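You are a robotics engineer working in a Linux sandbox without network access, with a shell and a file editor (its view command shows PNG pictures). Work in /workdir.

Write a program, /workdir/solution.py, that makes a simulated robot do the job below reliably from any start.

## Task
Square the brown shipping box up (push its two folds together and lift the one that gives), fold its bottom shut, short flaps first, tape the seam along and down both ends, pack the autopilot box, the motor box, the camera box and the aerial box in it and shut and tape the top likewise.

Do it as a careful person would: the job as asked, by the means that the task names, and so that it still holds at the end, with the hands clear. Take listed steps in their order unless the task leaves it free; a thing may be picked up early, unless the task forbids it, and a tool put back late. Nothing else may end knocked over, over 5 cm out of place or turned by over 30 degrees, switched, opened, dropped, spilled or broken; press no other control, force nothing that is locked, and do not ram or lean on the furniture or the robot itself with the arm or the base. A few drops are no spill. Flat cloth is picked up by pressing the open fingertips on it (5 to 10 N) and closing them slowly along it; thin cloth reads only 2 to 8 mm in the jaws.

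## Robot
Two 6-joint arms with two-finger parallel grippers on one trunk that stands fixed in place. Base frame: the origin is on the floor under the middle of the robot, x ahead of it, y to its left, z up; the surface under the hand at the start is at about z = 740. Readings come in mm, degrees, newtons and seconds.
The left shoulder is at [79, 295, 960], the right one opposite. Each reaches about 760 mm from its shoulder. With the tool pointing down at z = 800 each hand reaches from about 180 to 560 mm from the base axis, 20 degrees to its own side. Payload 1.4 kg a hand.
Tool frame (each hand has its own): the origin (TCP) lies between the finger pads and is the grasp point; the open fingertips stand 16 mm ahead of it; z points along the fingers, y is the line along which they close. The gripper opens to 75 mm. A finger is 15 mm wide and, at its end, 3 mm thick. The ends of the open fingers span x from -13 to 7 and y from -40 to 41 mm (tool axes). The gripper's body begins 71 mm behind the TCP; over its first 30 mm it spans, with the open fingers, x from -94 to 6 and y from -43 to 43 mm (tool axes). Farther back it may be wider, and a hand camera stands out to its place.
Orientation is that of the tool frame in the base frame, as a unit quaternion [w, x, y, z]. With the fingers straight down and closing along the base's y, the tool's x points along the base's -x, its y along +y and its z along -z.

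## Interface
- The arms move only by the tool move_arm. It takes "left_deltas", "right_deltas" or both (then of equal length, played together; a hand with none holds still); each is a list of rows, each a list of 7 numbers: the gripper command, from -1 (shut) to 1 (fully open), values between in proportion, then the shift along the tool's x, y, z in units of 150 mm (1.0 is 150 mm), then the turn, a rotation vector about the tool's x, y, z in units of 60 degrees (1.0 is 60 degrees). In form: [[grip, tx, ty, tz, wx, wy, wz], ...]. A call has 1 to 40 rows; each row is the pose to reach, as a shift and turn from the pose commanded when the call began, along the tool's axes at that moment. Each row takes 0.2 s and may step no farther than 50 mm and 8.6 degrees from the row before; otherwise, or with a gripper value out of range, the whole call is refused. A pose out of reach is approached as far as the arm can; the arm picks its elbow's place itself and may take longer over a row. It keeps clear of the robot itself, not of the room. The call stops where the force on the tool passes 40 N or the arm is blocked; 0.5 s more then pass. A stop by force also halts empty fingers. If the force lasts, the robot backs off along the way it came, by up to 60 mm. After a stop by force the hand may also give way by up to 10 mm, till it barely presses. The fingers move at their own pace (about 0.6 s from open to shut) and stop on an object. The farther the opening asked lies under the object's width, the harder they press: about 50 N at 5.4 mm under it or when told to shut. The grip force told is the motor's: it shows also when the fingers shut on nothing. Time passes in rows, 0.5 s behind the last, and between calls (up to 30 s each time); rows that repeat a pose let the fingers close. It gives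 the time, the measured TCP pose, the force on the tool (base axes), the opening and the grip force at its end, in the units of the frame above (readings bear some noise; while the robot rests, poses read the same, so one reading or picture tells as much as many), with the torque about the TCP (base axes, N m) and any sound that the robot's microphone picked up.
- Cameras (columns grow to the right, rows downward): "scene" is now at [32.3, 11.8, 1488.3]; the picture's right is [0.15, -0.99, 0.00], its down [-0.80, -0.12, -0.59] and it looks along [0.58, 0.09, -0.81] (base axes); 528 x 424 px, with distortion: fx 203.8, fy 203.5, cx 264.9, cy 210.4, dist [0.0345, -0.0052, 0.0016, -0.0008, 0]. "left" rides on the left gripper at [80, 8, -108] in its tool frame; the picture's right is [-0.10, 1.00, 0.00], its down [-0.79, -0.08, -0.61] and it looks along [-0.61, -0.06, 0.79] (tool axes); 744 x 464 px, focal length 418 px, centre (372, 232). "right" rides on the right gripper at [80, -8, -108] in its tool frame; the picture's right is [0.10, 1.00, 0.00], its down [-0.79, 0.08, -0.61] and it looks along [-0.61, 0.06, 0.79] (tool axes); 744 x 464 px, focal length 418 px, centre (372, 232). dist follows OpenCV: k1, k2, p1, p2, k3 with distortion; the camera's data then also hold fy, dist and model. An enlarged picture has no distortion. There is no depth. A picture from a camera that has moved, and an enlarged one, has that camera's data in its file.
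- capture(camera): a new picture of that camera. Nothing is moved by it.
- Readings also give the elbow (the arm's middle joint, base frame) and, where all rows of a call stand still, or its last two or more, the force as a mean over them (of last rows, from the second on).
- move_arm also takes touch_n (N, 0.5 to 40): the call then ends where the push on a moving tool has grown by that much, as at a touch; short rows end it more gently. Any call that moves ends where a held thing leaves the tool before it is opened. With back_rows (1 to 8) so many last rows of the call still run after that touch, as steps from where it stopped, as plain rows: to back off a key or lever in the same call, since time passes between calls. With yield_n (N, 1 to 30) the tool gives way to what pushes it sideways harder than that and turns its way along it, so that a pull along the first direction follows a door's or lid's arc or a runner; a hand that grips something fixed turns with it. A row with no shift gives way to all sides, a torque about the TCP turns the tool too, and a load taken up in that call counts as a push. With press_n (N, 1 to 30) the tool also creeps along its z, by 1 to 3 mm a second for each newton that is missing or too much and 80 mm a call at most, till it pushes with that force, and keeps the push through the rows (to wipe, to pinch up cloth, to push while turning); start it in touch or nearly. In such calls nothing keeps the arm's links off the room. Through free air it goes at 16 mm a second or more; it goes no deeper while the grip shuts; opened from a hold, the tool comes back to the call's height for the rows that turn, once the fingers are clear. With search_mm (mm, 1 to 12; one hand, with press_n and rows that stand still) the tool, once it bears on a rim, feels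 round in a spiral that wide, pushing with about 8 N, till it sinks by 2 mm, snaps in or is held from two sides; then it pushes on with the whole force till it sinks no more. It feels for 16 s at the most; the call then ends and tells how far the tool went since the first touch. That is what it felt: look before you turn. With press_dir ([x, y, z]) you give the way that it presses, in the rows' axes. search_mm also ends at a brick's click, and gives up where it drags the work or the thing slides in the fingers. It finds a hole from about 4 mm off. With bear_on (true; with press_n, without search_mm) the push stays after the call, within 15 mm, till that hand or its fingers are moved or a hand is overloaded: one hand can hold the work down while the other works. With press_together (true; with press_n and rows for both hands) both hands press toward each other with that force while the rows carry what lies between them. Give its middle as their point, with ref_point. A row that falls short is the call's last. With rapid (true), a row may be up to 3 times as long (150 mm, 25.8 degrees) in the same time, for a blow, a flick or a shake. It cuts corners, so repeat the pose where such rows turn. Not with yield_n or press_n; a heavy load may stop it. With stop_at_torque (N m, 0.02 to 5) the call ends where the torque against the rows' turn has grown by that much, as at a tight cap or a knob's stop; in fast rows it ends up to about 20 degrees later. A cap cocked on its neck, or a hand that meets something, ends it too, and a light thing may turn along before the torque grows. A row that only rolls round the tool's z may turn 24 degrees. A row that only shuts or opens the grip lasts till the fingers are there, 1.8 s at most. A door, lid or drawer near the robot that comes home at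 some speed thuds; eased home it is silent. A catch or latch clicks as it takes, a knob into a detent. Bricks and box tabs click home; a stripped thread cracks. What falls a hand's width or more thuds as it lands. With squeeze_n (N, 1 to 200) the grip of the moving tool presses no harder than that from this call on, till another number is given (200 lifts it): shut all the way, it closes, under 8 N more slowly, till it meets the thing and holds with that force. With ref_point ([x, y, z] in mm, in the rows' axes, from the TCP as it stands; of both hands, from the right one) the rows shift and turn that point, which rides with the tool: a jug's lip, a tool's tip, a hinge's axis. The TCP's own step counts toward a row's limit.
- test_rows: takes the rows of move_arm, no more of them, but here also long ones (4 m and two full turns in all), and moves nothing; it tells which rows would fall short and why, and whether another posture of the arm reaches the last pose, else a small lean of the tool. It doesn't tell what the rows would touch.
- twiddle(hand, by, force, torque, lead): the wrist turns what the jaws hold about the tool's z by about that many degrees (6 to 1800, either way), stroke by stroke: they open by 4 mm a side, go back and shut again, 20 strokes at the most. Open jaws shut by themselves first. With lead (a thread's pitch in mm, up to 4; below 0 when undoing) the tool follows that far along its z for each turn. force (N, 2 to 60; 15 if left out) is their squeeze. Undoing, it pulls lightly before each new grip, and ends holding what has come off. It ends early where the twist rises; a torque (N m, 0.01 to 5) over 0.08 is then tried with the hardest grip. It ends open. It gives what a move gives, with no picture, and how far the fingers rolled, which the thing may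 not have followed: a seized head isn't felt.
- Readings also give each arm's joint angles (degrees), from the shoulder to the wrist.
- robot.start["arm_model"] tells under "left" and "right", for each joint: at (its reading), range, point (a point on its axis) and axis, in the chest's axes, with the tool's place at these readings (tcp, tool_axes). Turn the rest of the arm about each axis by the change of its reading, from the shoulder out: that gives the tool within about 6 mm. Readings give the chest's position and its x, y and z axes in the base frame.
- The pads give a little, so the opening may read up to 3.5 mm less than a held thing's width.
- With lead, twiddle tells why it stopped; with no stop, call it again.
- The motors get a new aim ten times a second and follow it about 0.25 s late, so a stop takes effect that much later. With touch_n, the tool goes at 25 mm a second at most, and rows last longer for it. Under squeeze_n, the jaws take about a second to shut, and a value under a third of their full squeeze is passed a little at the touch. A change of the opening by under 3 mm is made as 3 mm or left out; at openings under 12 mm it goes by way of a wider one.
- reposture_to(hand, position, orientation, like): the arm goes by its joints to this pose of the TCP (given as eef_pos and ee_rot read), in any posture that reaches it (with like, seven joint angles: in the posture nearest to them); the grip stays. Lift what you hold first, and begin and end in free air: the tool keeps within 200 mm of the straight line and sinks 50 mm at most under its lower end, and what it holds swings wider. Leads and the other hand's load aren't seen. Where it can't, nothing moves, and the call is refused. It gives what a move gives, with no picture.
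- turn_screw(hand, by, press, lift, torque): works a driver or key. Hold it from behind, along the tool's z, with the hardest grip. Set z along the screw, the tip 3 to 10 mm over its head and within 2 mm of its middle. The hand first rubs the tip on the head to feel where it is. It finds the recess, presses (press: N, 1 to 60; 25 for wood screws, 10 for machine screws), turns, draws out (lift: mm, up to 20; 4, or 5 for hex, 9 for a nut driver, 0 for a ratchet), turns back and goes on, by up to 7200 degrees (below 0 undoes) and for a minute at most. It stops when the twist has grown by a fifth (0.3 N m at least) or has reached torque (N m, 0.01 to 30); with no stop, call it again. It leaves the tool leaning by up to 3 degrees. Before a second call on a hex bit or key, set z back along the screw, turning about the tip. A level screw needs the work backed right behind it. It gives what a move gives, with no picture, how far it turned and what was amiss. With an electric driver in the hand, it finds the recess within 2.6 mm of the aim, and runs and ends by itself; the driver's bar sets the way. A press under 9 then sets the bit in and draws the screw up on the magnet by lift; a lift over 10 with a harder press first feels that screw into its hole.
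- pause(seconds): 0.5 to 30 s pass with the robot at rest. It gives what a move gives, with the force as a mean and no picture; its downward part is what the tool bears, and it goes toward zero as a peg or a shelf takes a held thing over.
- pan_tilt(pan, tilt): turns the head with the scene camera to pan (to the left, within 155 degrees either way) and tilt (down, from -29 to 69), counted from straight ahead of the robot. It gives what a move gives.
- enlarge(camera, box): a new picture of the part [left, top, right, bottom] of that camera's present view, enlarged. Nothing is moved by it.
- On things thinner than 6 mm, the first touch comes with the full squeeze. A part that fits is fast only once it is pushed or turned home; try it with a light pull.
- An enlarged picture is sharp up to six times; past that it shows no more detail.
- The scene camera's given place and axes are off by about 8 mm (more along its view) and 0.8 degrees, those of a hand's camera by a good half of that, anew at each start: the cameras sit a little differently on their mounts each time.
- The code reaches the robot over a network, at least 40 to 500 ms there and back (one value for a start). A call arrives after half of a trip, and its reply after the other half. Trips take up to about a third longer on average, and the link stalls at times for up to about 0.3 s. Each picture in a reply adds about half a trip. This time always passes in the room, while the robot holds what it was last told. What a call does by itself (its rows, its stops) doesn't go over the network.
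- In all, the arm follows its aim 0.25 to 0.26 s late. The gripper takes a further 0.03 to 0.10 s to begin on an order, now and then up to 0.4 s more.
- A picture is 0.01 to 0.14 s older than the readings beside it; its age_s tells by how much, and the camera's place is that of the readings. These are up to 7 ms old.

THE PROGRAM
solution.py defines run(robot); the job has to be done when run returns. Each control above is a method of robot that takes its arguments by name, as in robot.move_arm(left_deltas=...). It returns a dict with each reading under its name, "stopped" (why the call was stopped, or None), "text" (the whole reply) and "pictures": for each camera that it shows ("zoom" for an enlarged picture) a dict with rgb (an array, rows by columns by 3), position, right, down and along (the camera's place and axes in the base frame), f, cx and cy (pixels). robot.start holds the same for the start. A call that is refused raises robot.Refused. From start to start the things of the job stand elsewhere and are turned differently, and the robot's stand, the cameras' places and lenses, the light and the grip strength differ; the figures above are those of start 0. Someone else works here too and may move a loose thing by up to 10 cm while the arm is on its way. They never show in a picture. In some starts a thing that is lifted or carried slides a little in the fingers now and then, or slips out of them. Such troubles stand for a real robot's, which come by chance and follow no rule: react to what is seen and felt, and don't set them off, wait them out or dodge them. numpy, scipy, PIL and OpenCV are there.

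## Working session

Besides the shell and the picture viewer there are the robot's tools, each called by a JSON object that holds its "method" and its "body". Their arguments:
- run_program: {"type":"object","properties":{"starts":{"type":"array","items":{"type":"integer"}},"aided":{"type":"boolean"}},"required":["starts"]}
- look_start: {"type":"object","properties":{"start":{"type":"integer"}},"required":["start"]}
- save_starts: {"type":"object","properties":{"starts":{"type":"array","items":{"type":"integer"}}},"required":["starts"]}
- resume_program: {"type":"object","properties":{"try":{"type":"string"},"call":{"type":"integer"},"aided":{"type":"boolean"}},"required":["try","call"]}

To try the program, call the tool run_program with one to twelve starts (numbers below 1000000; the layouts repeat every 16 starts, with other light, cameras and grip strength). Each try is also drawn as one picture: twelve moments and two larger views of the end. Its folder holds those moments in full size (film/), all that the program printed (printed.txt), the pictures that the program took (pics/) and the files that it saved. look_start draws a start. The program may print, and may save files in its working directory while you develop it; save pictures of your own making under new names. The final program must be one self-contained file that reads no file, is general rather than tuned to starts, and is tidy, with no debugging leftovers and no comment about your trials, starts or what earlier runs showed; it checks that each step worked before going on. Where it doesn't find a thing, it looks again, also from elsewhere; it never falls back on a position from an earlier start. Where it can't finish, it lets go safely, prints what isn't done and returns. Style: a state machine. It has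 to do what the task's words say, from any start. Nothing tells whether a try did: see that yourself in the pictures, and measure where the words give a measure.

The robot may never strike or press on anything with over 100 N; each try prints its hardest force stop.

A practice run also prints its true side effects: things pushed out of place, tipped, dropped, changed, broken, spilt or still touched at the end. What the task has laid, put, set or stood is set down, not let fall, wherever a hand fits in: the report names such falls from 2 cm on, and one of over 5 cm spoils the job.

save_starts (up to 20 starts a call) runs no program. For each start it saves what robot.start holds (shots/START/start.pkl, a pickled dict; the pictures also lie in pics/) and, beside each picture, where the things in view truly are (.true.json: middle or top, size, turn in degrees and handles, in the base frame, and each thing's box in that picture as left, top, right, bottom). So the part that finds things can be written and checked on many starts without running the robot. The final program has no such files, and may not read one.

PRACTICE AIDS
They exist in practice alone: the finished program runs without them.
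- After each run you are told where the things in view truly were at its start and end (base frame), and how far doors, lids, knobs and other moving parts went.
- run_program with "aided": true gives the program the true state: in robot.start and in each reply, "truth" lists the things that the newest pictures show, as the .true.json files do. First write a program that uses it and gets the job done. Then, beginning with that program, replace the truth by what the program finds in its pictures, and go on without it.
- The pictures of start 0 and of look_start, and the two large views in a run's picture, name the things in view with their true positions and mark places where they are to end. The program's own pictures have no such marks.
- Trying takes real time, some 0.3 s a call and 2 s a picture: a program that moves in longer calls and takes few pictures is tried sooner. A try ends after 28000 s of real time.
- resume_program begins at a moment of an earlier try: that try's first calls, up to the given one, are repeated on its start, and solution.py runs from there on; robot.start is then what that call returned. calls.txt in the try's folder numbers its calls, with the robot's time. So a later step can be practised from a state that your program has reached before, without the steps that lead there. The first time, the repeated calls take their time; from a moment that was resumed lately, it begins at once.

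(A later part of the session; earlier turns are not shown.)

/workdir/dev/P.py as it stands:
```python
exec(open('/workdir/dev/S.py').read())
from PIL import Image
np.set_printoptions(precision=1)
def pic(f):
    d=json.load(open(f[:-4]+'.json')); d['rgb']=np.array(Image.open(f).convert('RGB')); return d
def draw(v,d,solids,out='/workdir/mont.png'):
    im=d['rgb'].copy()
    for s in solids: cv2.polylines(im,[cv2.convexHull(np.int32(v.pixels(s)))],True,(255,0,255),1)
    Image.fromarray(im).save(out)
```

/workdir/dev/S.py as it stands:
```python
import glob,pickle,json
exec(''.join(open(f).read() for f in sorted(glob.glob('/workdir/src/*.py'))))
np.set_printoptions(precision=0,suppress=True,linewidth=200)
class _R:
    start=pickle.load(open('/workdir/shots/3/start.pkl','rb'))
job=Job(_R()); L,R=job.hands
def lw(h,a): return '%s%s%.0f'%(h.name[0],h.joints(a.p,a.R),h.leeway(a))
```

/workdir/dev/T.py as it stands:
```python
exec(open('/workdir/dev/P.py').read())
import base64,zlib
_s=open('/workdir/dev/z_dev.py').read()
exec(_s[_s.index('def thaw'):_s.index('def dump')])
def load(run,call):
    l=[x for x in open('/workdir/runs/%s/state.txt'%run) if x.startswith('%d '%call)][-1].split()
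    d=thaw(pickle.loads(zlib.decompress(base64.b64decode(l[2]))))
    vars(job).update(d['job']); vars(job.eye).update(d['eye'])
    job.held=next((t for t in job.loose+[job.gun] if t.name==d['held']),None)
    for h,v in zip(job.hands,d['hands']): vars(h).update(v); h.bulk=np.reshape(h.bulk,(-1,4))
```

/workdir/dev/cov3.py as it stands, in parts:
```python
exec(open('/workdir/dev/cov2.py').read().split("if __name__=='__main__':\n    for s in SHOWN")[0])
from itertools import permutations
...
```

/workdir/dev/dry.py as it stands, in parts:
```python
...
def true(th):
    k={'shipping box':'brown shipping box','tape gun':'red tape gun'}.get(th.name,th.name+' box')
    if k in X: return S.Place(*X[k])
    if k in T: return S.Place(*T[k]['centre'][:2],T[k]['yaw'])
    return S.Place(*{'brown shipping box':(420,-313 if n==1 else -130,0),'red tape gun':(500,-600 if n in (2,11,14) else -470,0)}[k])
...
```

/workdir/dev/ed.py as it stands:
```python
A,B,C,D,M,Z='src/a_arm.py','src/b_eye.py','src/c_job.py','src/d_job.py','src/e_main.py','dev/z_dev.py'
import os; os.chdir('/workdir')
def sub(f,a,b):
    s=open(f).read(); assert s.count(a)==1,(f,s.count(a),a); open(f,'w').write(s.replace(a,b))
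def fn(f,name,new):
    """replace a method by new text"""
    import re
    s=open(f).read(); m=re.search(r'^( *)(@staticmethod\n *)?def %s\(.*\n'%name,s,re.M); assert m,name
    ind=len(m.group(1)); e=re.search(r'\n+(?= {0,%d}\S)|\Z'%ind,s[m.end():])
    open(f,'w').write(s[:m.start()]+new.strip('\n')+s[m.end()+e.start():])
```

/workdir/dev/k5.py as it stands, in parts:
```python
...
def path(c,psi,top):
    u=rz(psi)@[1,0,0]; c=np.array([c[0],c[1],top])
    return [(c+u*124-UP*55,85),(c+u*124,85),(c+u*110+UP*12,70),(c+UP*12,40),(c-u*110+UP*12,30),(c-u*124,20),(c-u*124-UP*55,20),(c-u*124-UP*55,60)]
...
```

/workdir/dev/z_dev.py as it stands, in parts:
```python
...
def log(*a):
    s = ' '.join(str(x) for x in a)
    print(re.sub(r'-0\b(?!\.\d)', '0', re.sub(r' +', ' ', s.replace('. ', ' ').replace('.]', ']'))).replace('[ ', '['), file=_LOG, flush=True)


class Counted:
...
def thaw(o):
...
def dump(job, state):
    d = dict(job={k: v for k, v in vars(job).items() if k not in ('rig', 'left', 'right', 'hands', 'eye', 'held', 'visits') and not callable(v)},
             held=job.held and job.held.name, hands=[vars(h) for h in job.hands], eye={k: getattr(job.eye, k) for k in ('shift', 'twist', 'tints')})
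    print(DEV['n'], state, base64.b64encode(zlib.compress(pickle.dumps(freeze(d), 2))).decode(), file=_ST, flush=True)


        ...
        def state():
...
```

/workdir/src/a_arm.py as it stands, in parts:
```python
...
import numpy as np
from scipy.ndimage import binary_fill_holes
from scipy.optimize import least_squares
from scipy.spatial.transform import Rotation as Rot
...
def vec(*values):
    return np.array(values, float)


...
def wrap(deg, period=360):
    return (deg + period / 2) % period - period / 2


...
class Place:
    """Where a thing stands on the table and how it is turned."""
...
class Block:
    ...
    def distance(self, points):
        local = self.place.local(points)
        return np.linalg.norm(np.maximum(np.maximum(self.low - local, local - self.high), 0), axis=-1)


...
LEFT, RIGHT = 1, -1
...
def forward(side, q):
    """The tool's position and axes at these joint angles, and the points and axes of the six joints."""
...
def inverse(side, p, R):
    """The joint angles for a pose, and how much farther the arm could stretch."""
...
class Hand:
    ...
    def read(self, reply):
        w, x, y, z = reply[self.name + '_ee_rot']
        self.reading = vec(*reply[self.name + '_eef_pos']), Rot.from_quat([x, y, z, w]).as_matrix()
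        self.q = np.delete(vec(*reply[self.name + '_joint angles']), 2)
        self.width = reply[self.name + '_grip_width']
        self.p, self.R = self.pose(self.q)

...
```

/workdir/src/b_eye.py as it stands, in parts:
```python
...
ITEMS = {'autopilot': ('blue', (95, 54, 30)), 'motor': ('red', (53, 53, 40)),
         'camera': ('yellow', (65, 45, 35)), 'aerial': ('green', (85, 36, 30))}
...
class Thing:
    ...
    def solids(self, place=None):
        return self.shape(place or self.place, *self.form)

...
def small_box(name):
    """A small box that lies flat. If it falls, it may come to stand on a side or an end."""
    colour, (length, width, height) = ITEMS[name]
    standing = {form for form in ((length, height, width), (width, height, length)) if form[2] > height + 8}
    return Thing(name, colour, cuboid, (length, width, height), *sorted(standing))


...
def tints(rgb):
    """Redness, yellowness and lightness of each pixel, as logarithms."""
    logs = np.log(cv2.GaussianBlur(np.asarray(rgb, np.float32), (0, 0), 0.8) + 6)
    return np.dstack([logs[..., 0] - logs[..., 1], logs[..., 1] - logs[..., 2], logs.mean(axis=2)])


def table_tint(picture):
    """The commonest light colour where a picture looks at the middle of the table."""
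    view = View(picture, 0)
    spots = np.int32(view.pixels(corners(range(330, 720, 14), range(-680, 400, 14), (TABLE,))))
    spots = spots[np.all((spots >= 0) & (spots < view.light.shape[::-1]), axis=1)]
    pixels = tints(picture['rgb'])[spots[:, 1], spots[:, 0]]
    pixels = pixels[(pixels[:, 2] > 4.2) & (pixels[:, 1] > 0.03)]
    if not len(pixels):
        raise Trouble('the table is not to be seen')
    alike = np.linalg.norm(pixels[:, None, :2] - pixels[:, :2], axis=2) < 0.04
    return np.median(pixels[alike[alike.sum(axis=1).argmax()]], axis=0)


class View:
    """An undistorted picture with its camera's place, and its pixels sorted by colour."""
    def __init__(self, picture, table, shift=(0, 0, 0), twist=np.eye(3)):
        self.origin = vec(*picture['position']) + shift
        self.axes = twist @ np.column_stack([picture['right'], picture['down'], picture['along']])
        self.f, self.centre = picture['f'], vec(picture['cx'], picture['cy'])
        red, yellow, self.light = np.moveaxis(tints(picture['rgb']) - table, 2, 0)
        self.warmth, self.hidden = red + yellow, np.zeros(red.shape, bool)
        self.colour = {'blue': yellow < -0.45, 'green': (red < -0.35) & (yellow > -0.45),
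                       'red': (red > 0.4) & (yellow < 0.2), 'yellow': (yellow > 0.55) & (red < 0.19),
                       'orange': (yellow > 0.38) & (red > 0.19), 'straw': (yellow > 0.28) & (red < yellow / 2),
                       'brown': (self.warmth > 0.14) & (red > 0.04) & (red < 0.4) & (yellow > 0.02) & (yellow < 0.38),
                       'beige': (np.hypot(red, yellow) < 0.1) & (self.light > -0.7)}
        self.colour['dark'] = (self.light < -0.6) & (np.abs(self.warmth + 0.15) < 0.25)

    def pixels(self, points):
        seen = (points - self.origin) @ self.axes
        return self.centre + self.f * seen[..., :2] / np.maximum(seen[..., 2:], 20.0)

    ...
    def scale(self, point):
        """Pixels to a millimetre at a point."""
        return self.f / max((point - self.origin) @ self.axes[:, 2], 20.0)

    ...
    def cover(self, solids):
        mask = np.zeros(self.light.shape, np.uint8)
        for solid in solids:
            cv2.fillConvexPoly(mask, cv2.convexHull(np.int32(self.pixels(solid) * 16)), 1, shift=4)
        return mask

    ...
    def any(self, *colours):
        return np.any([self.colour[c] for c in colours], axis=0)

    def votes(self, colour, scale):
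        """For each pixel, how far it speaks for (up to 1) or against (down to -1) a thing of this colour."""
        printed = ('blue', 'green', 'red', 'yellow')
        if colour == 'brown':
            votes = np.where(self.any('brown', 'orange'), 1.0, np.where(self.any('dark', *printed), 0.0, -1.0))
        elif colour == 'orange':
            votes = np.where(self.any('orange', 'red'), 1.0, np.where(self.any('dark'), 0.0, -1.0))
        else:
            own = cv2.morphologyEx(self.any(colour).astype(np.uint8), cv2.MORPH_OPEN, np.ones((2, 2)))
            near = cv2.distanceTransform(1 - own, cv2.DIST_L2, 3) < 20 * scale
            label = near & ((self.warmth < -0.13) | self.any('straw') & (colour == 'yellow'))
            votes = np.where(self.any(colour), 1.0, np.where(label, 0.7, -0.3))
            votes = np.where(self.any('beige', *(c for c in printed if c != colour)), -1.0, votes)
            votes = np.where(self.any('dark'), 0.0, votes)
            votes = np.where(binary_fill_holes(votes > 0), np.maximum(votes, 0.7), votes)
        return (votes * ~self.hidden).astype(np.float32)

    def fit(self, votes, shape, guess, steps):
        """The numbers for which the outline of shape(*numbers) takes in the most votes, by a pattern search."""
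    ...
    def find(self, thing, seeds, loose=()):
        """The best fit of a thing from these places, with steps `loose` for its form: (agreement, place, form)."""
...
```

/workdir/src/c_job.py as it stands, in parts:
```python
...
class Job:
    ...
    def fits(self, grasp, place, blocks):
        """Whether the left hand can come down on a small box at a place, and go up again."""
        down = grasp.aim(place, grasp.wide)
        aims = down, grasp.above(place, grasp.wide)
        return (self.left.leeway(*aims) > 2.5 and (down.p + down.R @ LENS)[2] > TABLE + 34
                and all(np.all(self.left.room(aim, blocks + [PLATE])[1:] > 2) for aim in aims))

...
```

View /workdir/mont.png

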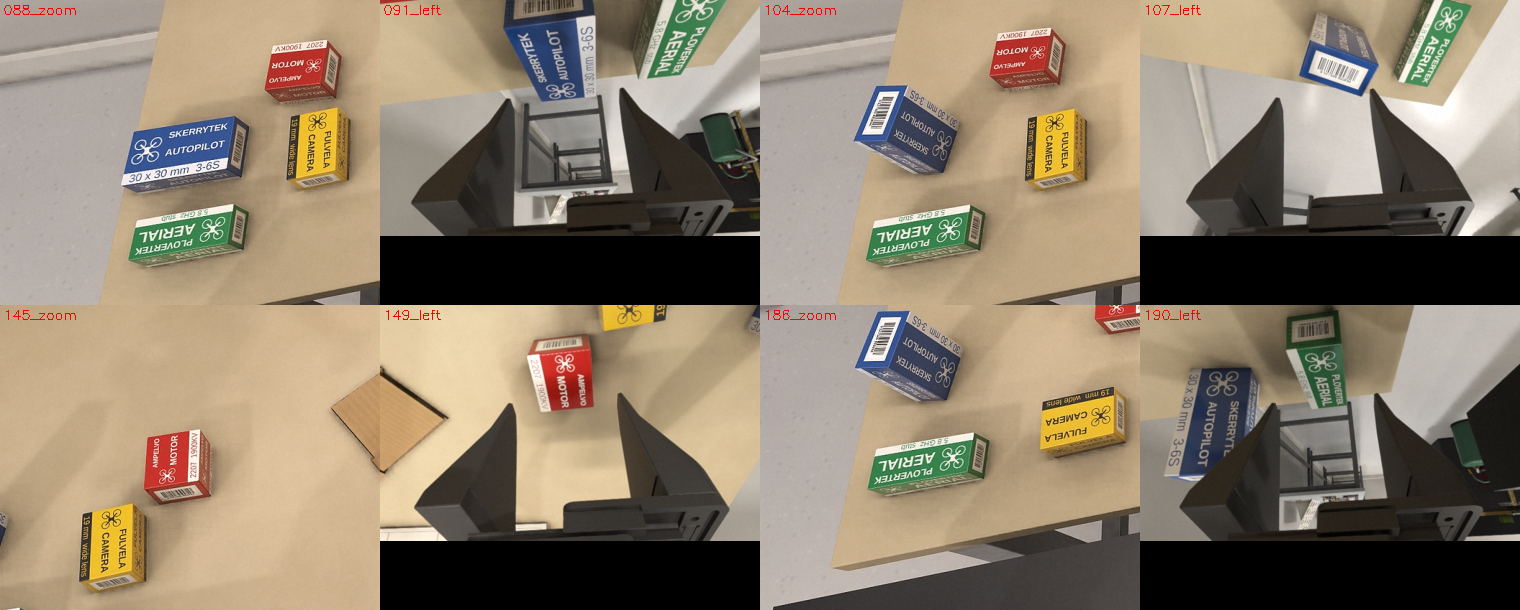

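```bash
cd /workdir && cat > dev/items_set.py <<'E'
"""collects pictures of small boxes with their true places from logged runs -> dev/items.pkl"""
exec(open('/workdir/dev/T.py').read())
import os,sys
out=[]
for run in sorted(os.listdir('/workdir/runs')):
    D='/workdir/runs/'+run
    if int(run[:3])<71 or not os.path.exists(D+'/log.txt') or not os.path.exists(D+'/state.txt'): continue
    calls=[l.split() for l in open(D+'/calls.txt') if l[0].isdigit()]
    if not calls or int(calls[0][0])!=1 or ' cal ' not in open(D+'/log.txt').read(): continue
    P=sorted((f for f in glob.glob(D+'/pics/*.png') if '/000_' not in f), key=lambda f:int(f.split('/')[-1].split('_')[0]))
    st=[l.split() for l in open(D+'/state.txt')]
    if len(st)>2:
        d=thaw(pickle.loads(zlib.decompress(base64.b64decode(st[2][2]))))
    elif os.path.exists(D+'/cal.pkl') and st: d=thaw(pickle.loads(zlib.decompress(base64.b64decode(st[-1][2]))))
    else: continue
    seen={};last={};upset=False
    for l in open(D+'/log.txt'):
        m=re.match(r' see #(\d+) (autopilot|motor|camera|aerial) \w+ \[.*?\] \((\S+) (\S+) (\S+)\) err\((\S+) (\S+) (\S+)\)',l)
        h=re.match(r' hand #(\d+) (\w+) \[.*?\] vs scene \((\S+) (\S+) (\S+)\) err\((\S+) (\S+) (\S+)\)',l)
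        if not(m or h): continue
        x=m or h; c=int(x[1]); v=np.array(x.groups()[2:],float)
        if m: last[x[2]]=v[:3]; true=v[:3]-v[3:]
        elif x[2] in last: true=last[x[2]]+v[:3]-v[3:]
        else: continue
        key=(x[2],bool(m),tuple(np.round(true[:2]/6)))
        if key in seen: continue
        seen[key]=1
        k=sum(1 for q in calls if int(q[0])<=c and q[3] in('enlarge','capture'))
        f=P[k-1]
        if ('left' in f)!=bool(h): continue
        tipped=(run=='090_start32' and x[2]=='camera' and c>460) or (run=='092_start4' and (x[2],c) in(('autopilot',86),('autopilot',89),('motor',108),('motor',111),('camera',142),('camera',145))) or (run=='092_start12' and x[2]=='motor' and False)
        out.append(dict(run=run,call=c,f=f,name=x[2],true=true,guess=last[x[2]],eye=d['eye'],zero=d['hands'][0]['zero'],offset=d['hands'][0]['offset'],tipped=tipped))
pickle.dump(out,open('/workdir/dev/items.pkl','wb'))
print(len(out),sum('left' in o['f'] for o in out),Counter(o['run'][:3] for o in out))
E
python3 dev/items_set.py
cat > dev/items_eval.py <<'E'
exec(open('/workdir/dev/P.py').read())
import sys
from multiprocessing import Pool
S=pickle.load(open('/workdir/dev/items.pkl','rb'))
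def view(o):
    d=pic(o['f']); e=o['eye']
    if 'left' not in o['f']: return View(d,e['tints']['scene'],e['shift'],e['twist']),d
    A=np.column_stack([d['right'],d['down'],d['along']]); T=np.array([[-0.10,1,0],[-0.79,-0.08,-0.61],[-0.61,-0.06,0.79]]).T
    u,_,w=np.linalg.svd(A@T.T); R0=u@w; lens=vec(*d['position']); p0=lens-R0@(80,8,-108)
    q=inverse(LEFT,p0,R0)[0]; p,R1=forward(LEFT,q+o['zero'])[:2]; p=p+o['offset']; tw=R1@R0.T
    return View(d,e['tints']['left'],p+tw@(lens-p0)-lens,tw),d
def one(o):
    v,d=view(o); it=small_box(o['name']); t=Place(*o['true']); res=[]
    hand='left' in o['f']
    for form in it.forms[:1 if hand else 3]:
        it.form=form
        seeds=[Place(t.x+3,t.y-3,t.yaw+y) for y in ((3,) if hand or (form==it.forms[0] and not o['tipped']) else (10,55,100,145))]
        a,p,_=v.find(it,seeds)
        votes=v.votes(it.colour,v.scale(t.p))
        res.append((a,(votes*v.cover(it.solids(p))).sum()/v.scale(t.p)**2,p.x-t.x,p.y-t.y,wrap(p.yaw-t.yaw,it.period)))
    return res
if __name__=='__main__':
    with Pool(2) as P: Rs=P.map(one,S,20)
    for hand in (0,1):
        for name in ITEMS:
            I=[k for k,o in enumerate(S) if ('left' in o['f'])==hand and o['name']==name and not o['tipped']]
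            r=np.array([Rs[k][0] for k in I]); e=np.hypot(r[:,2],r[:,3])
            s='%s %-9s n%d agree %.2f/%.2f err %.1f/%.1f/%.0f yaw %.1f/%.0f'%('SH'[hand],name,len(I),np.median(r[:,0]),r[:,0].min(),np.median(e),np.percentile(e,90),e.max(),np.percentile(abs(r[:,4]),90),abs(r[:,4]).max())
            if not hand:
                da=np.array([max(x[0] for x in Rs[k][1:])-Rs[k][0][0] for k in I]); ds=np.array([max(x[1] for x in Rs[k][1:])/Rs[k][0][1] for k in I])
                s+=' tipped-flat agree %.2f/%.2f score %.2f/%.2f'%(np.median(da),da.max(),np.median(ds),ds.max())
            print(s,'worst',[I[k] for k in np.argsort(-e)[:3]])
    for k,o in enumerate(S):
        if o['tipped'] and 'left' not in o['f']: print('T',k,o['name'],' | '.join('%.2f %.0f (%.0f %.0f)'%x[:4] for x in Rs[k]))
E
time python3 dev/items_eval.py
```

```text
Traceback (most recent call last):
  File "/workdir/dev/items_set.py", line 8, in <module>
    calls=[l.split() for l in open(D+'/calls.txt') if l[0].isdigit()]
                              ~~~~^^^^^^^^^^^^^^^^
FileNotFoundError: [Errno 2] No such file or directory: '/workdir/runs/079_start19/calls.txt'
Traceback (most recent call last):
  File "/workdir/dev/items_eval.py", line 4, in <module>
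    S=pickle.load(open('/workdir/dev/items.pkl','rb'))
                  ~~~~^^^^^^^^^^^^^^^^^^^^^^^^^^^^^^^
FileNotFoundError: [Errno 2] No such file or directory: '/workdir/dev/items.pkl'

real	0m0.506s
user	0m0.633s
sys	0m0.062s
```

```bash
cd /workdir && sed -i "s#not os.path.exists(D+'/log.txt') or#not os.path.exists(D+'/log.txt') or not os.path.exists(D+'/calls.txt') or#" dev/items_set.py && python3 dev/items_set.py && time python3 dev/items_eval.py
```

```text
498 209 Counter({'086': 118, '087': 109, '090': 105, '085': 71, '071': 55, '092': 36, '082': 4})multiprocessing.pool.RemoteTraceback: 
"""
Traceback (most recent call last):
  File "/workdir/dev/items_eval.py", line 13, in one
    v,d=view(o); it=small_box(o['name']); t=Place(*o['true']); res=[]
        ~~~~^^^
  File "/workdir/dev/items_eval.py", line 11, in view
    return View(d,e['tints']['left'],p+tw@(lens-p0)-lens,tw),d
                  ~~~~~~~~~~^^^^^^^^
KeyError: 'left'
"""

The above exception was the direct cause of the following exception:

Traceback (most recent call last):
  File "/workdir/dev/items_eval.py", line 23, in <module>
    with Pool(2) as P: Rs=P.map(one,S,20)
                          ~~~~~^^^^^^^^^^
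KeyError: 'left'

real	0m41.707s
user	1m18.381s
sys	0m3.203s
```

```bash
cd /workdir && sed -i "s/^S=pickle.load.*/S=[o for o in pickle.load(open('\/workdir\/dev\/items.pkl','rb')) if 'left' in o['eye']['tints']]/" dev/items_eval.py && time python3 dev/items_eval.py
```

```text
S autopilot n78 agree 0.95/0.81 err 2.7/9.2/18 yaw 0.5/2 tipped-flat agree -0.15/-0.01 score 0.85/1.00 worst [428, 118, 364]
S motor     n53 agree 0.91/0.85 err 3.2/5.3/9 yaw 3.8/44 tipped-flat agree 0.00/0.09 score 1.00/1.15 worst [402, 408, 189]
S camera    n59 agree 0.98/0.92 err 2.5/4.3/8 yaw 2.0/4 tipped-flat agree -0.04/0.02 score 0.97/1.08 worst [409, 227, 325]
S aerial    n53 agree 0.93/0.00 err 2.2/7.9/85 yaw 2.4/19 tipped-flat agree -0.24/0.00 score nan/nan worst [420, 108, 151]
H autopilot n67 agree 0.95/0.74 err 4.5/16.6/26 yaw 2.0/3 worst [369, 289, 400]
H motor     n40 agree 0.91/0.68 err 5.2/9.9/14 yaw 5.1/31 worst [287, 95, 96]
H camera    n42 agree 0.97/0.82 err 4.0/9.6/14 yaw 2.5/61 worst [367, 260, 160]
H aerial    n35 agree 0.97/0.73 err 5.7/11.6/27 yaw 2.0/3 worst [442, 126, 419]
T 331 camera 0.89 3054 (9 17) | 0.99 3560 (-1 7) | 0.88 3054 (6 14)
T 333 camera 0.90 2436 (7 18) | 0.99 2927 (-2 8) | 0.97 2835 (3 14)
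T 335 camera 0.86 2278 (8 18) | 0.99 2985 (-1 7) | 0.98 2914 (4 14)
T 337 camera 0.86 2276 (6 18) | 0.99 3010 (-1 7) | 0.98 2932 (4 14)
T 339 camera 0.88 2501 (6 13) | 0.98 2969 (-1 6) | 0.87 2459 (3 11)
T 430 autopilot 0.74 5339 (21 37) | 0.75 5552 (9 15) | 0.77 4419 (14 36)
T 434 motor 0.88 2715 (6 6) | 0.98 3157 (0 3)
T 439 camera 0.85 2061 (6 12) | 0.98 2711 (-0 4) | 0.85 2091 (3 8)/workdir/dev/items_eval.py:30: RuntimeWarning: invalid value encountered in scalar divide
  da=np.array([max(x[0] for x in Rs[k][1:])-Rs[k][0][0] for k in I]); ds=np.array([max(x[1] for x in Rs[k][1:])/Rs[k][0][1] for k in I])

real	0m39.814s
user	1m14.788s
sys	0m2.678s
```

```bash
cd /workdir && cat > dev/items_show.py <<'E'
import sys
exec(open('/workdir/dev/items_eval.py').read().split("if __name__")[0])
tiles=[]
for k in map(int,sys.argv[1:]):
    o=S[k]; v,d=view(o); it=small_box(o['name']); t=Place(*o['true'])
    a,p,_=v.find(it,[t]); votes=v.votes(it.colour,v.scale(t.p))
    c=v.pixels(it.solids(t)[0]).mean(axis=0); r=int(75*v.scale(t.p))
    im=d['rgb'].copy(); vo=np.dstack([np.uint8(127+127*votes)]*3)
    for m in (vo,):
        cv2.polylines(m,[cv2.convexHull(np.int32(v.pixels(it.solids(p)[0])))],True,(255,0,0),1)
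        cv2.polylines(m,[cv2.convexHull(np.int32(v.pixels(it.solids(t)[0])))],True,(0,200,0),1)
    crop=lambda m: cv2.resize(cv2.getRectSubPix(m,(2*r,2*r),tuple(map(float,c))),(240,240))
    a_=crop(im); cv2.putText(a_,'%d %.2f'%(k,a),(3,14),0,0.5,(255,0,0),1)
    tiles.append(np.vstack([a_,crop(vo)]))
rows=[np.hstack(tiles[i:i+6]+[tiles[0]*0]*(6-len(tiles[i:i+6]))) for i in range(0,len(tiles),6)]
Image.fromarray(np.vstack(rows)).save('/workdir/mont.png')
E
python3 dev/items_show.py 428 118 402 408 436 108 369 289 287 95 367 442
```

```text
(no output)
```

View /workdir/mont.png

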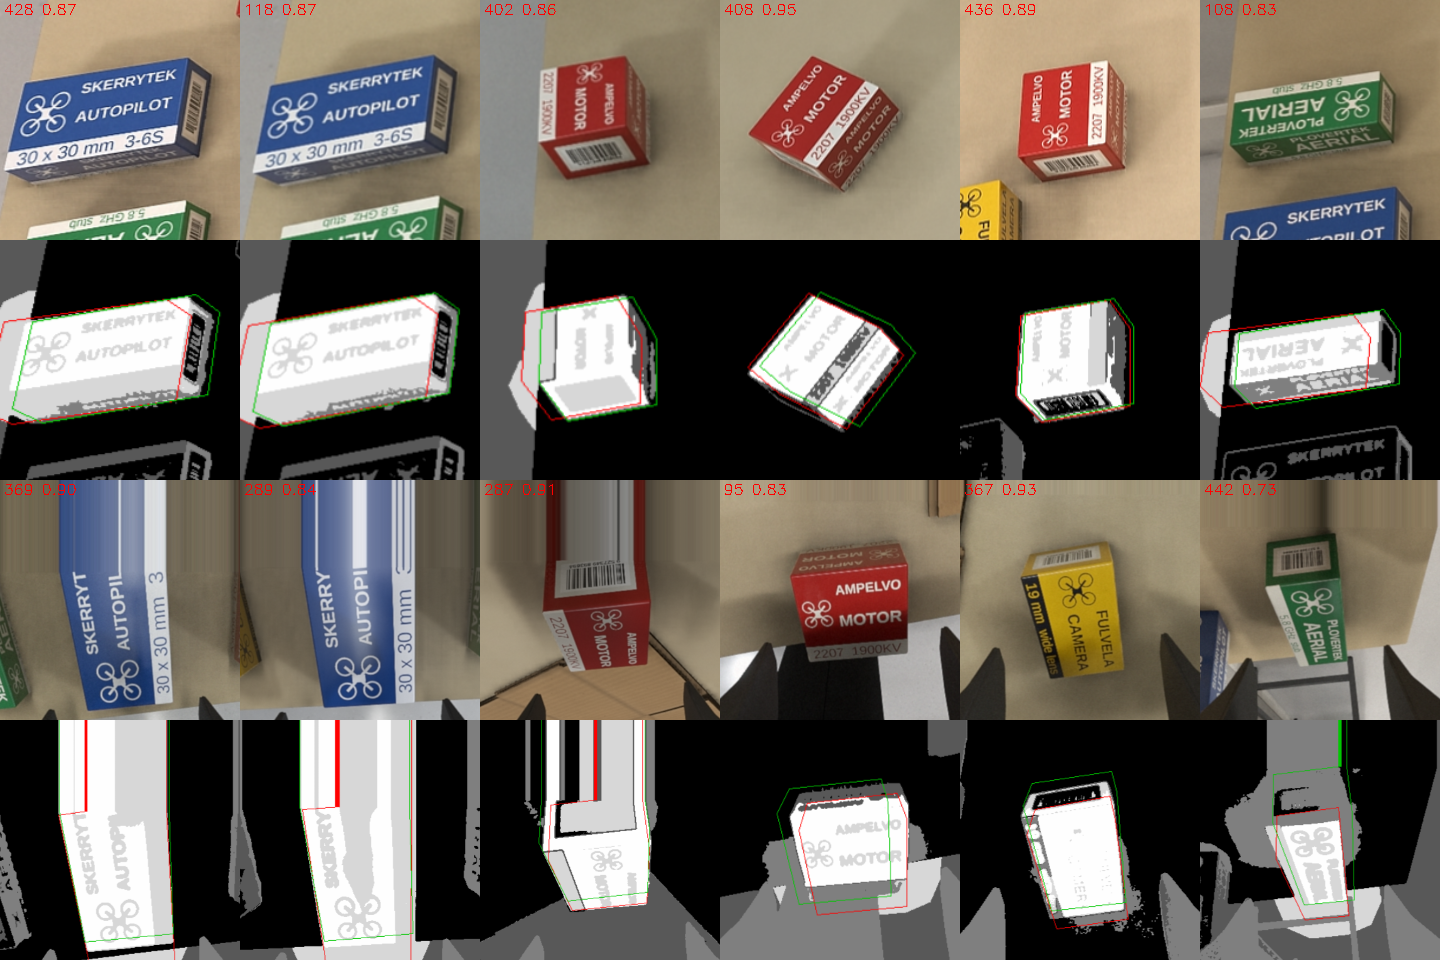

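```bash
cd /workdir && python3 - <<'E'
exec(open('/workdir/dev/ed.py').read())
fn(B,'votes','''
    def votes(self, colour, scale):
        """For each pixel, how far it speaks for (up to 1) or against (down to -1) a thing of this colour."""
        printed = ('blue', 'green', 'red', 'yellow')
        if colour == 'brown':
            votes = np.where(self.any('brown', 'orange'), 1.0, np.where(self.any('dark', *printed), 0.0, -1.0))
        elif colour == 'orange':
            votes = np.where(self.any('orange', 'red'), 1.0, np.where(self.any('dark'), 0.0, -1.0))
        else:
            own = opened(self.any(colour) & ~self.hidden, 0.5)
            label = ((self.warmth < -0.13) | self.any('straw') & (colour == 'yellow')) & ~self.any(colour)
            label &= grown(own, 14 * scale) & ~grown(opened(label, 11 * scale), 3 * scale)
            votes = np.where(label, 0.7, -0.3)
            votes = np.where(self.any('beige', *(c for c in printed if c != colour)), -1.0, votes)
            votes = np.where(self.any('dark'), 0.0, votes)
            votes = np.where(hulls(own, 6 * scale), 1.0, votes)
        return (votes * ~self.hidden).astype(np.float32)
''')
sub(B,'''def table_tint(picture):''','''def grown(mask, pixels):
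    return cv2.distanceTransform(np.uint8(~mask), cv2.DIST_L2, 5) <= pixels


def opened(mask, pixels):
    """The parts of a mask into which a disc of this radius fits."""
    return grown(~grown(~mask, pixels), pixels)


def hulls(mask, pixels):
    """The convex hulls of a mask's patches, taking together those that lie within twice this distance."""
    count, labels = cv2.connectedComponents(np.uint8(grown(mask, pixels)))
    filled = np.zeros(mask.shape, np.uint8)
    for patch in range(1, count):
        cv2.fillConvexPoly(filled, cv2.convexHull(cv2.findNonZero(np.uint8(mask & (labels == patch)))), 1)
    return filled > 0


def table_tint(picture):''')
sub(B,"own = opened(self.any(colour) & ~self.hidden, 0.5)","own = opened(self.any(colour) & ~self.hidden, 1)")
sub(A,"from scipy.ndimage import binary_fill_holes\n","")
E
python3 dev/items_eval.py 2>/dev/null; python3 dev/items_show.py 428 118 402 408 436 108 369 289 287 95 367 442
```

```text
S autopilot n78 agree 0.96/0.93 err 2.6/5.4/11 yaw 0.5/2 tipped-flat agree -0.13/-0.01 score 0.87/1.03 worst [414, 407, 233]
S motor     n53 agree 0.93/0.88 err 3.2/4.9/7 yaw 4.6/45 tipped-flat agree -0.01/0.09 score 1.00/1.13 worst [189, 408, 328]
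S camera    n59 agree 0.96/0.92 err 2.5/4.3/8 yaw 2.0/4 tipped-flat agree -0.03/0.02 score 0.98/1.08 worst [409, 227, 325]
S aerial    n53 agree 0.94/0.00 err 2.2/5.1/85 yaw 2.0/19 tipped-flat agree -0.27/0.00 score nan/nan worst [420, 412, 70]
H autopilot n67 agree 0.96/0.86 err 4.2/9.9/16 yaw 2.0/3 worst [394, 413, 145]
H motor     n40 agree 0.92/0.73 err 4.8/8.4/10 yaw 6.1/41 worst [361, 95, 162]
H camera    n42 agree 0.95/0.81 err 4.9/10.0/12 yaw 2.5/50 worst [260, 160, 83]
H aerial    n35 agree 0.97/0.92 err 5.7/9.5/14 yaw 1.8/3 worst [419, 107, 199]
T 331 camera 0.88 3753 (8 17) | 0.99 4315 (-1 7) | 0.88 3751 (6 14)
T 333 camera 0.90 3074 (7 18) | 0.99 3571 (-2 8) | 0.97 3470 (3 14)
T 335 camera 0.86 2815 (8 18) | 0.99 3534 (-1 7) | 0.98 3455 (4 14)
T 337 camera 0.86 2794 (6 18) | 0.99 3532 (-1 7) | 0.98 3451 (4 14)
T 339 camera 0.88 3054 (6 13) | 0.98 3558 (-1 6) | 0.86 2999 (3 11)
T 430 autopilot 0.87 5249 (21 31) | 0.99 5893 (2 5) | 0.79 4422 (18 22)
T 434 motor 0.88 3439 (6 6) | 0.98 3946 (1 3)
T 439 camera 0.85 2534 (6 12) | 0.98 3188 (-0 4) | 0.85 2553 (3 8)
```

View /workdir/mont.png

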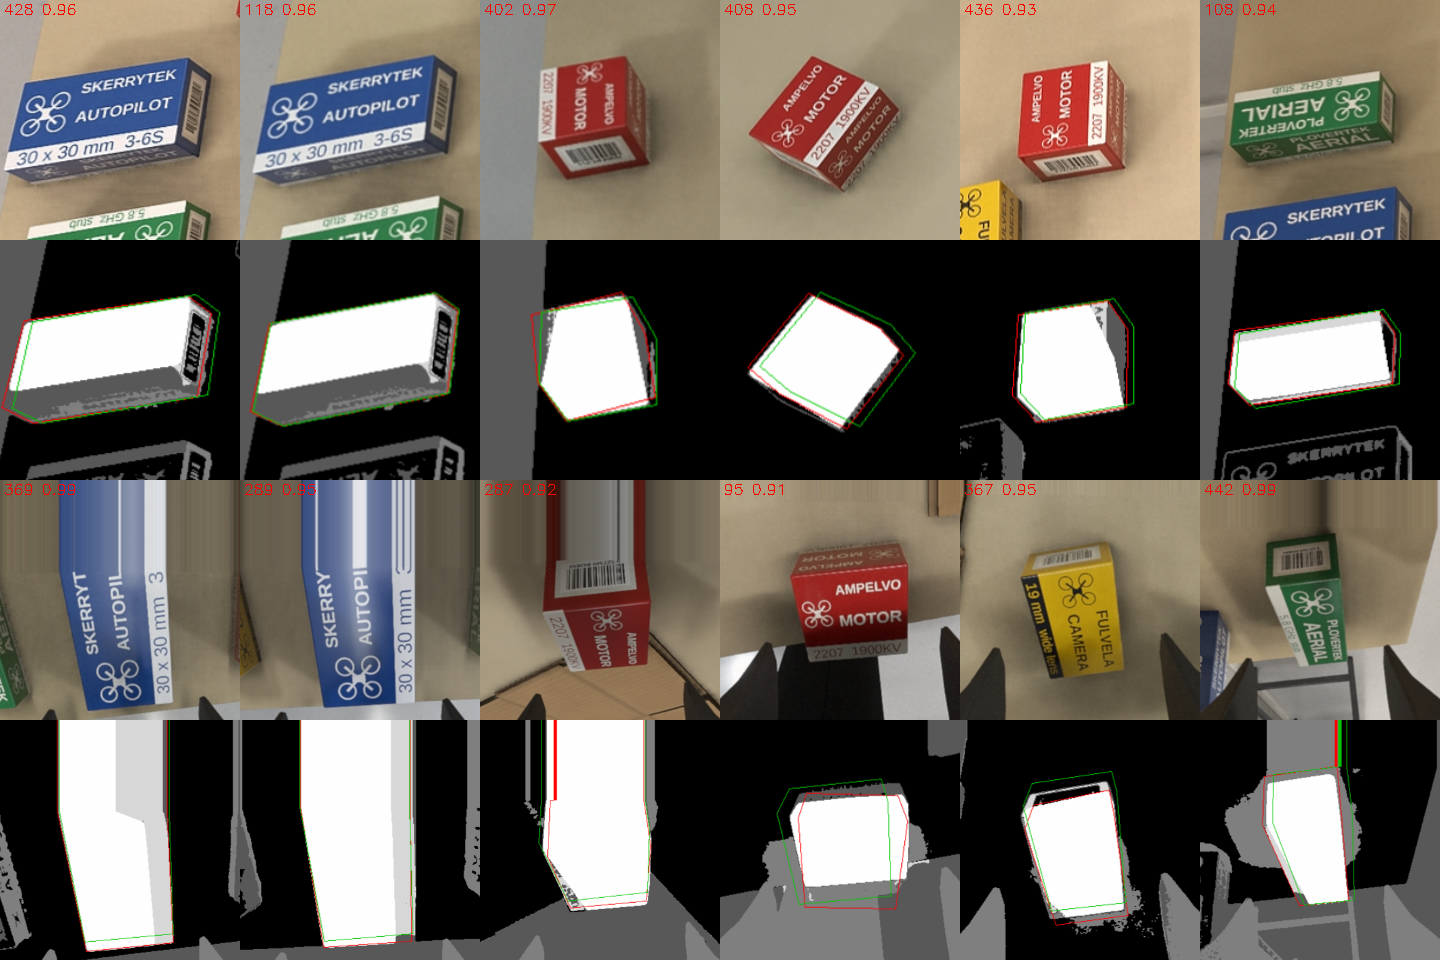

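```bash
cd /workdir && cat > /tmp/t3.py <<'E'
exec(open('/workdir/dev/items_eval.py').read().split("if __name__")[0])
H={n:np.zeros((2,120,120)) for n in ITEMS}
for o in S[::2]:
    if o['tipped']: continue
    v,d=view(o); it=small_box(o['name']); t=Place(*o['true'])
    a,p,_=v.find(it,[t])
    if a<0.8: continue
    tt=tints(d['rgb'])-o['eye']['tints']['left' if 'left' in o['f'] else 'scene']
    s=v.scale(t.p); so=it.solids(p)[0]; m=v.cover([so])>0; top=v.cover([so[1::2]])>0
    side=~grown(~m,2*s)&~grown(top,1*s); ring=grown(m,25*s)&~grown(m,5*s)
    for k,w in enumerate((side,ring)):
        h=np.histogram2d(tt[...,1][w],tt[...,0][w],120,[[-1.2,1.2],[-1.2,1.2]])[0]; H[o['name']][k]+=h/max(h.sum(),1)
T=[]
for n in ITEMS:
    im=np.zeros((120,120,3),np.uint8)
    for k in (0,1): im[...,k]=np.clip(np.log10(H[n][k]/H[n][k].sum()+1e-9)*90+420,0,255)
    im=cv2.resize(im[::-1],(384,384),interpolation=0).copy()
    for g in range(-12,13,2):
        c=(120,120,255) if g==0 else (60,60,90); x=int((g+12)*16); cv2.line(im,(x,0),(x,384),c); cv2.line(im,(0,x),(384,x),c)
    cv2.putText(im,n,(4,14),0,.5,(255,255,255)); T.append(im)
Image.fromarray(np.hstack(T)).save('/workdir/mont.png')
E
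python3 /tmp/t3.py
```

```text
(no output)
```

View /workdir/mont.png

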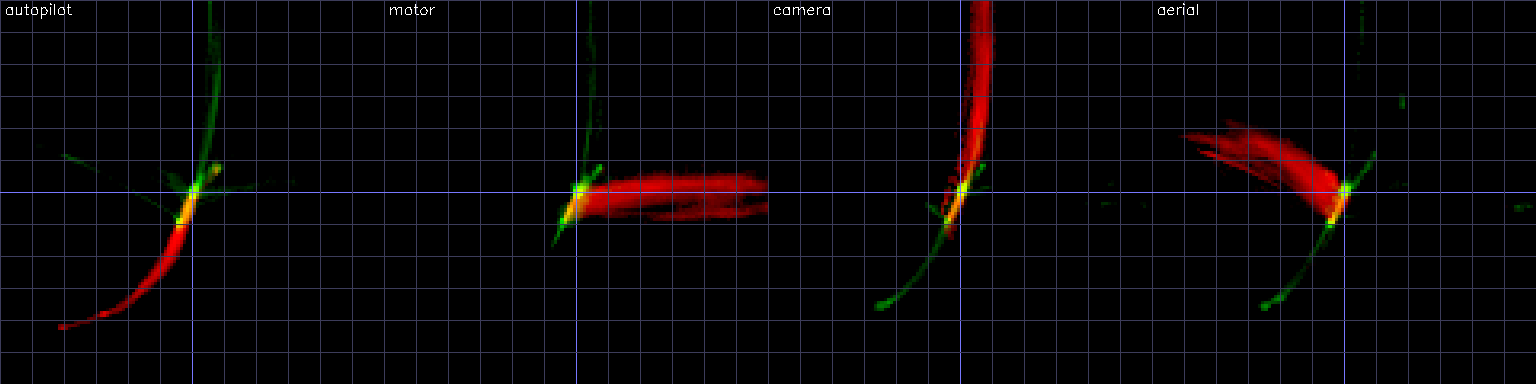

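```bash
cd /workdir && python3 - <<'E'
exec(open('/workdir/dev/ed.py').read())
sub(B,"""'orange': (yellow > 0.38) & (red > 0.19), 'straw': (yellow > 0.28) & (red < yellow / 2),
""","""'orange': (yellow > 0.38) & (red > 0.19),
""")
sub(B,"""        self.colour['dark'] =""","""        self.tinge = {'blue': yellow < -0.3, 'green': (red - 0.35 * yellow < -0.17) & (yellow > -0.25),
                      'red': (red - 0.6 * yellow > 0.19) & (yellow < 0.2), 'yellow': (yellow > 0.32) & (red < yellow / 2.2)}
        self.colour['dark'] =""")
sub(B,"""            own = opened(self.any(colour) & ~self.hidden, 1)
            label = ((self.warmth < -0.13) | self.any('straw') & (colour == 'yellow')) & ~self.any(colour)
""","""            own = opened(self.tinge[colour] & ~self.hidden, 1) & grown(opened(self.any(colour), 1), 25 * scale)
            label = (self.warmth < -0.13) & ~own
""")
sub(B,"""        printed = ('blue', 'green', 'red', 'yellow')
""","")
sub(B,"self.any('dark', *printed)","self.any('dark', *self.tinge)")
sub(B,"for c in printed if","for c in self.tinge if")
E
python3 dev/items_eval.py 2>/dev/null
```

```text
S autopilot n78 agree 0.96/0.93 err 2.6/5.5/10 yaw 0.5/2 tipped-flat agree -0.16/-0.02 score 0.84/0.99 worst [407, 414, 233]
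S motor     n53 agree 0.93/0.87 err 3.1/4.9/8 yaw 3.8/45 tipped-flat agree -0.01/0.10 score 0.98/1.13 worst [408, 189, 416]
S camera    n59 agree 0.99/0.95 err 2.5/4.9/8 yaw 1.6/4 tipped-flat agree -0.05/0.01 score 0.95/1.02 worst [409, 227, 325]
S aerial    n53 agree 0.96/0.00 err 2.2/5.0/85 yaw 1.9/19 tipped-flat agree -0.32/0.00 score nan/nan worst [420, 412, 418]
H autopilot n67 agree 0.95/0.84 err 4.0/9.9/17 yaw 2.0/3 worst [215, 394, 413]
H motor     n40 agree 0.93/0.72 err 4.3/7.5/14 yaw 10.0/40 worst [46, 287, 95]
H camera    n42 agree 0.98/0.92 err 3.7/7.8/9 yaw 2.0/8 worst [121, 355, 125]
H aerial    n35 agree 0.97/0.91 err 4.7/8.4/10 yaw 1.8/3 worst [419, 199, 308]
T 331 camera 0.88 3827 (8 16) | 0.99 4444 (-1 7) | 0.87 3834 (6 14)
T 333 camera 0.90 3218 (7 18) | 1.00 3730 (-1 8) | 0.97 3609 (3 14)
T 335 camera 0.86 2991 (7 18) | 1.00 3730 (-1 7) | 0.98 3632 (4 14)
T 337 camera 0.86 2969 (6 18) | 0.99 3711 (-1 7) | 0.97 3609 (3 14)
T 339 camera 0.88 3198 (6 13) | 0.98 3748 (-1 6) | 0.85 3131 (3 10)
T 430 autopilot 0.85 5560 (22 28) | 0.98 6399 (1 5) | 0.78 4750 (17 22)
T 434 motor 0.87 3528 (6 6) | 0.97 4082 (1 3)
T 439 camera 0.85 2758 (6 11) | 0.98 3479 (-0 5) | 0.84 2754 (3 8)
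```

```bash
cd /workdir && cat > /tmp/t4.py <<'E'
exec(open('/workdir/dev/items_eval.py').read().split("if __name__")[0])
for k,o in enumerate(S):
    if o['name']=='motor' and not o['tipped']:
        r=one(o)
        if abs(r[0][4])>6 or (len(r)>1 and r[1][0]-r[0][0]>0.03): print(k,o['run'],o['call'],'H' if len(r)==1 else 'S',o['true'],' | '.join('%.2f %.0f (%.0f %.0f %.0f)'%x for x in r))
E
python3 /tmp/t4.py | tee /tmp/o; python3 dev/items_show.py $(cut -d' ' -f1 /tmp/o | head -12)
```

```text
30 085_start23 35 S [379. 159. -34.] 0.94 3590 (0 1 -1) | 0.97 3734 (-5 0 -0)
46 085_start24 373 H [700. 182.  -4.] 0.94 2092 (14 -3 -16)
136 086_start38 35 S [404.  94.  18.] 0.91 3098 (0 0 1) | 0.96 3380 (-3 -1 -90)
153 086_start41 35 S [471. -26.   0.] 0.90 3184 (2 0 3) | 0.95 3409 (-2 0 90)
162 086_start41 89 H [471. -26.  -1.] 0.85 3890 (3 -3 25)
189 086_start43 540 S [477. 250. -65.] 0.87 3726 (4 6 45) | 0.97 4207 (-1 4 51)
190 086_start43 542 H [477. 250. -65.] 0.90 3939 (0 -3 -40)
278 087_start41 35 S [471. -26.  90.] 0.91 3192 (2 0 3) | 0.95 3422 (-1 0 4)
384 090_start37 446 H [329. 304. -88.] 0.94 3515 (0 -1 -9)
389 090_start41 35 S [471. -26.   0.] 0.91 3206 (2 0 4) | 0.95 3435 (-2 0 -86)
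398 090_start41 90 H [471. -26.   0.] 0.84 4041 (4 -5 26)
```

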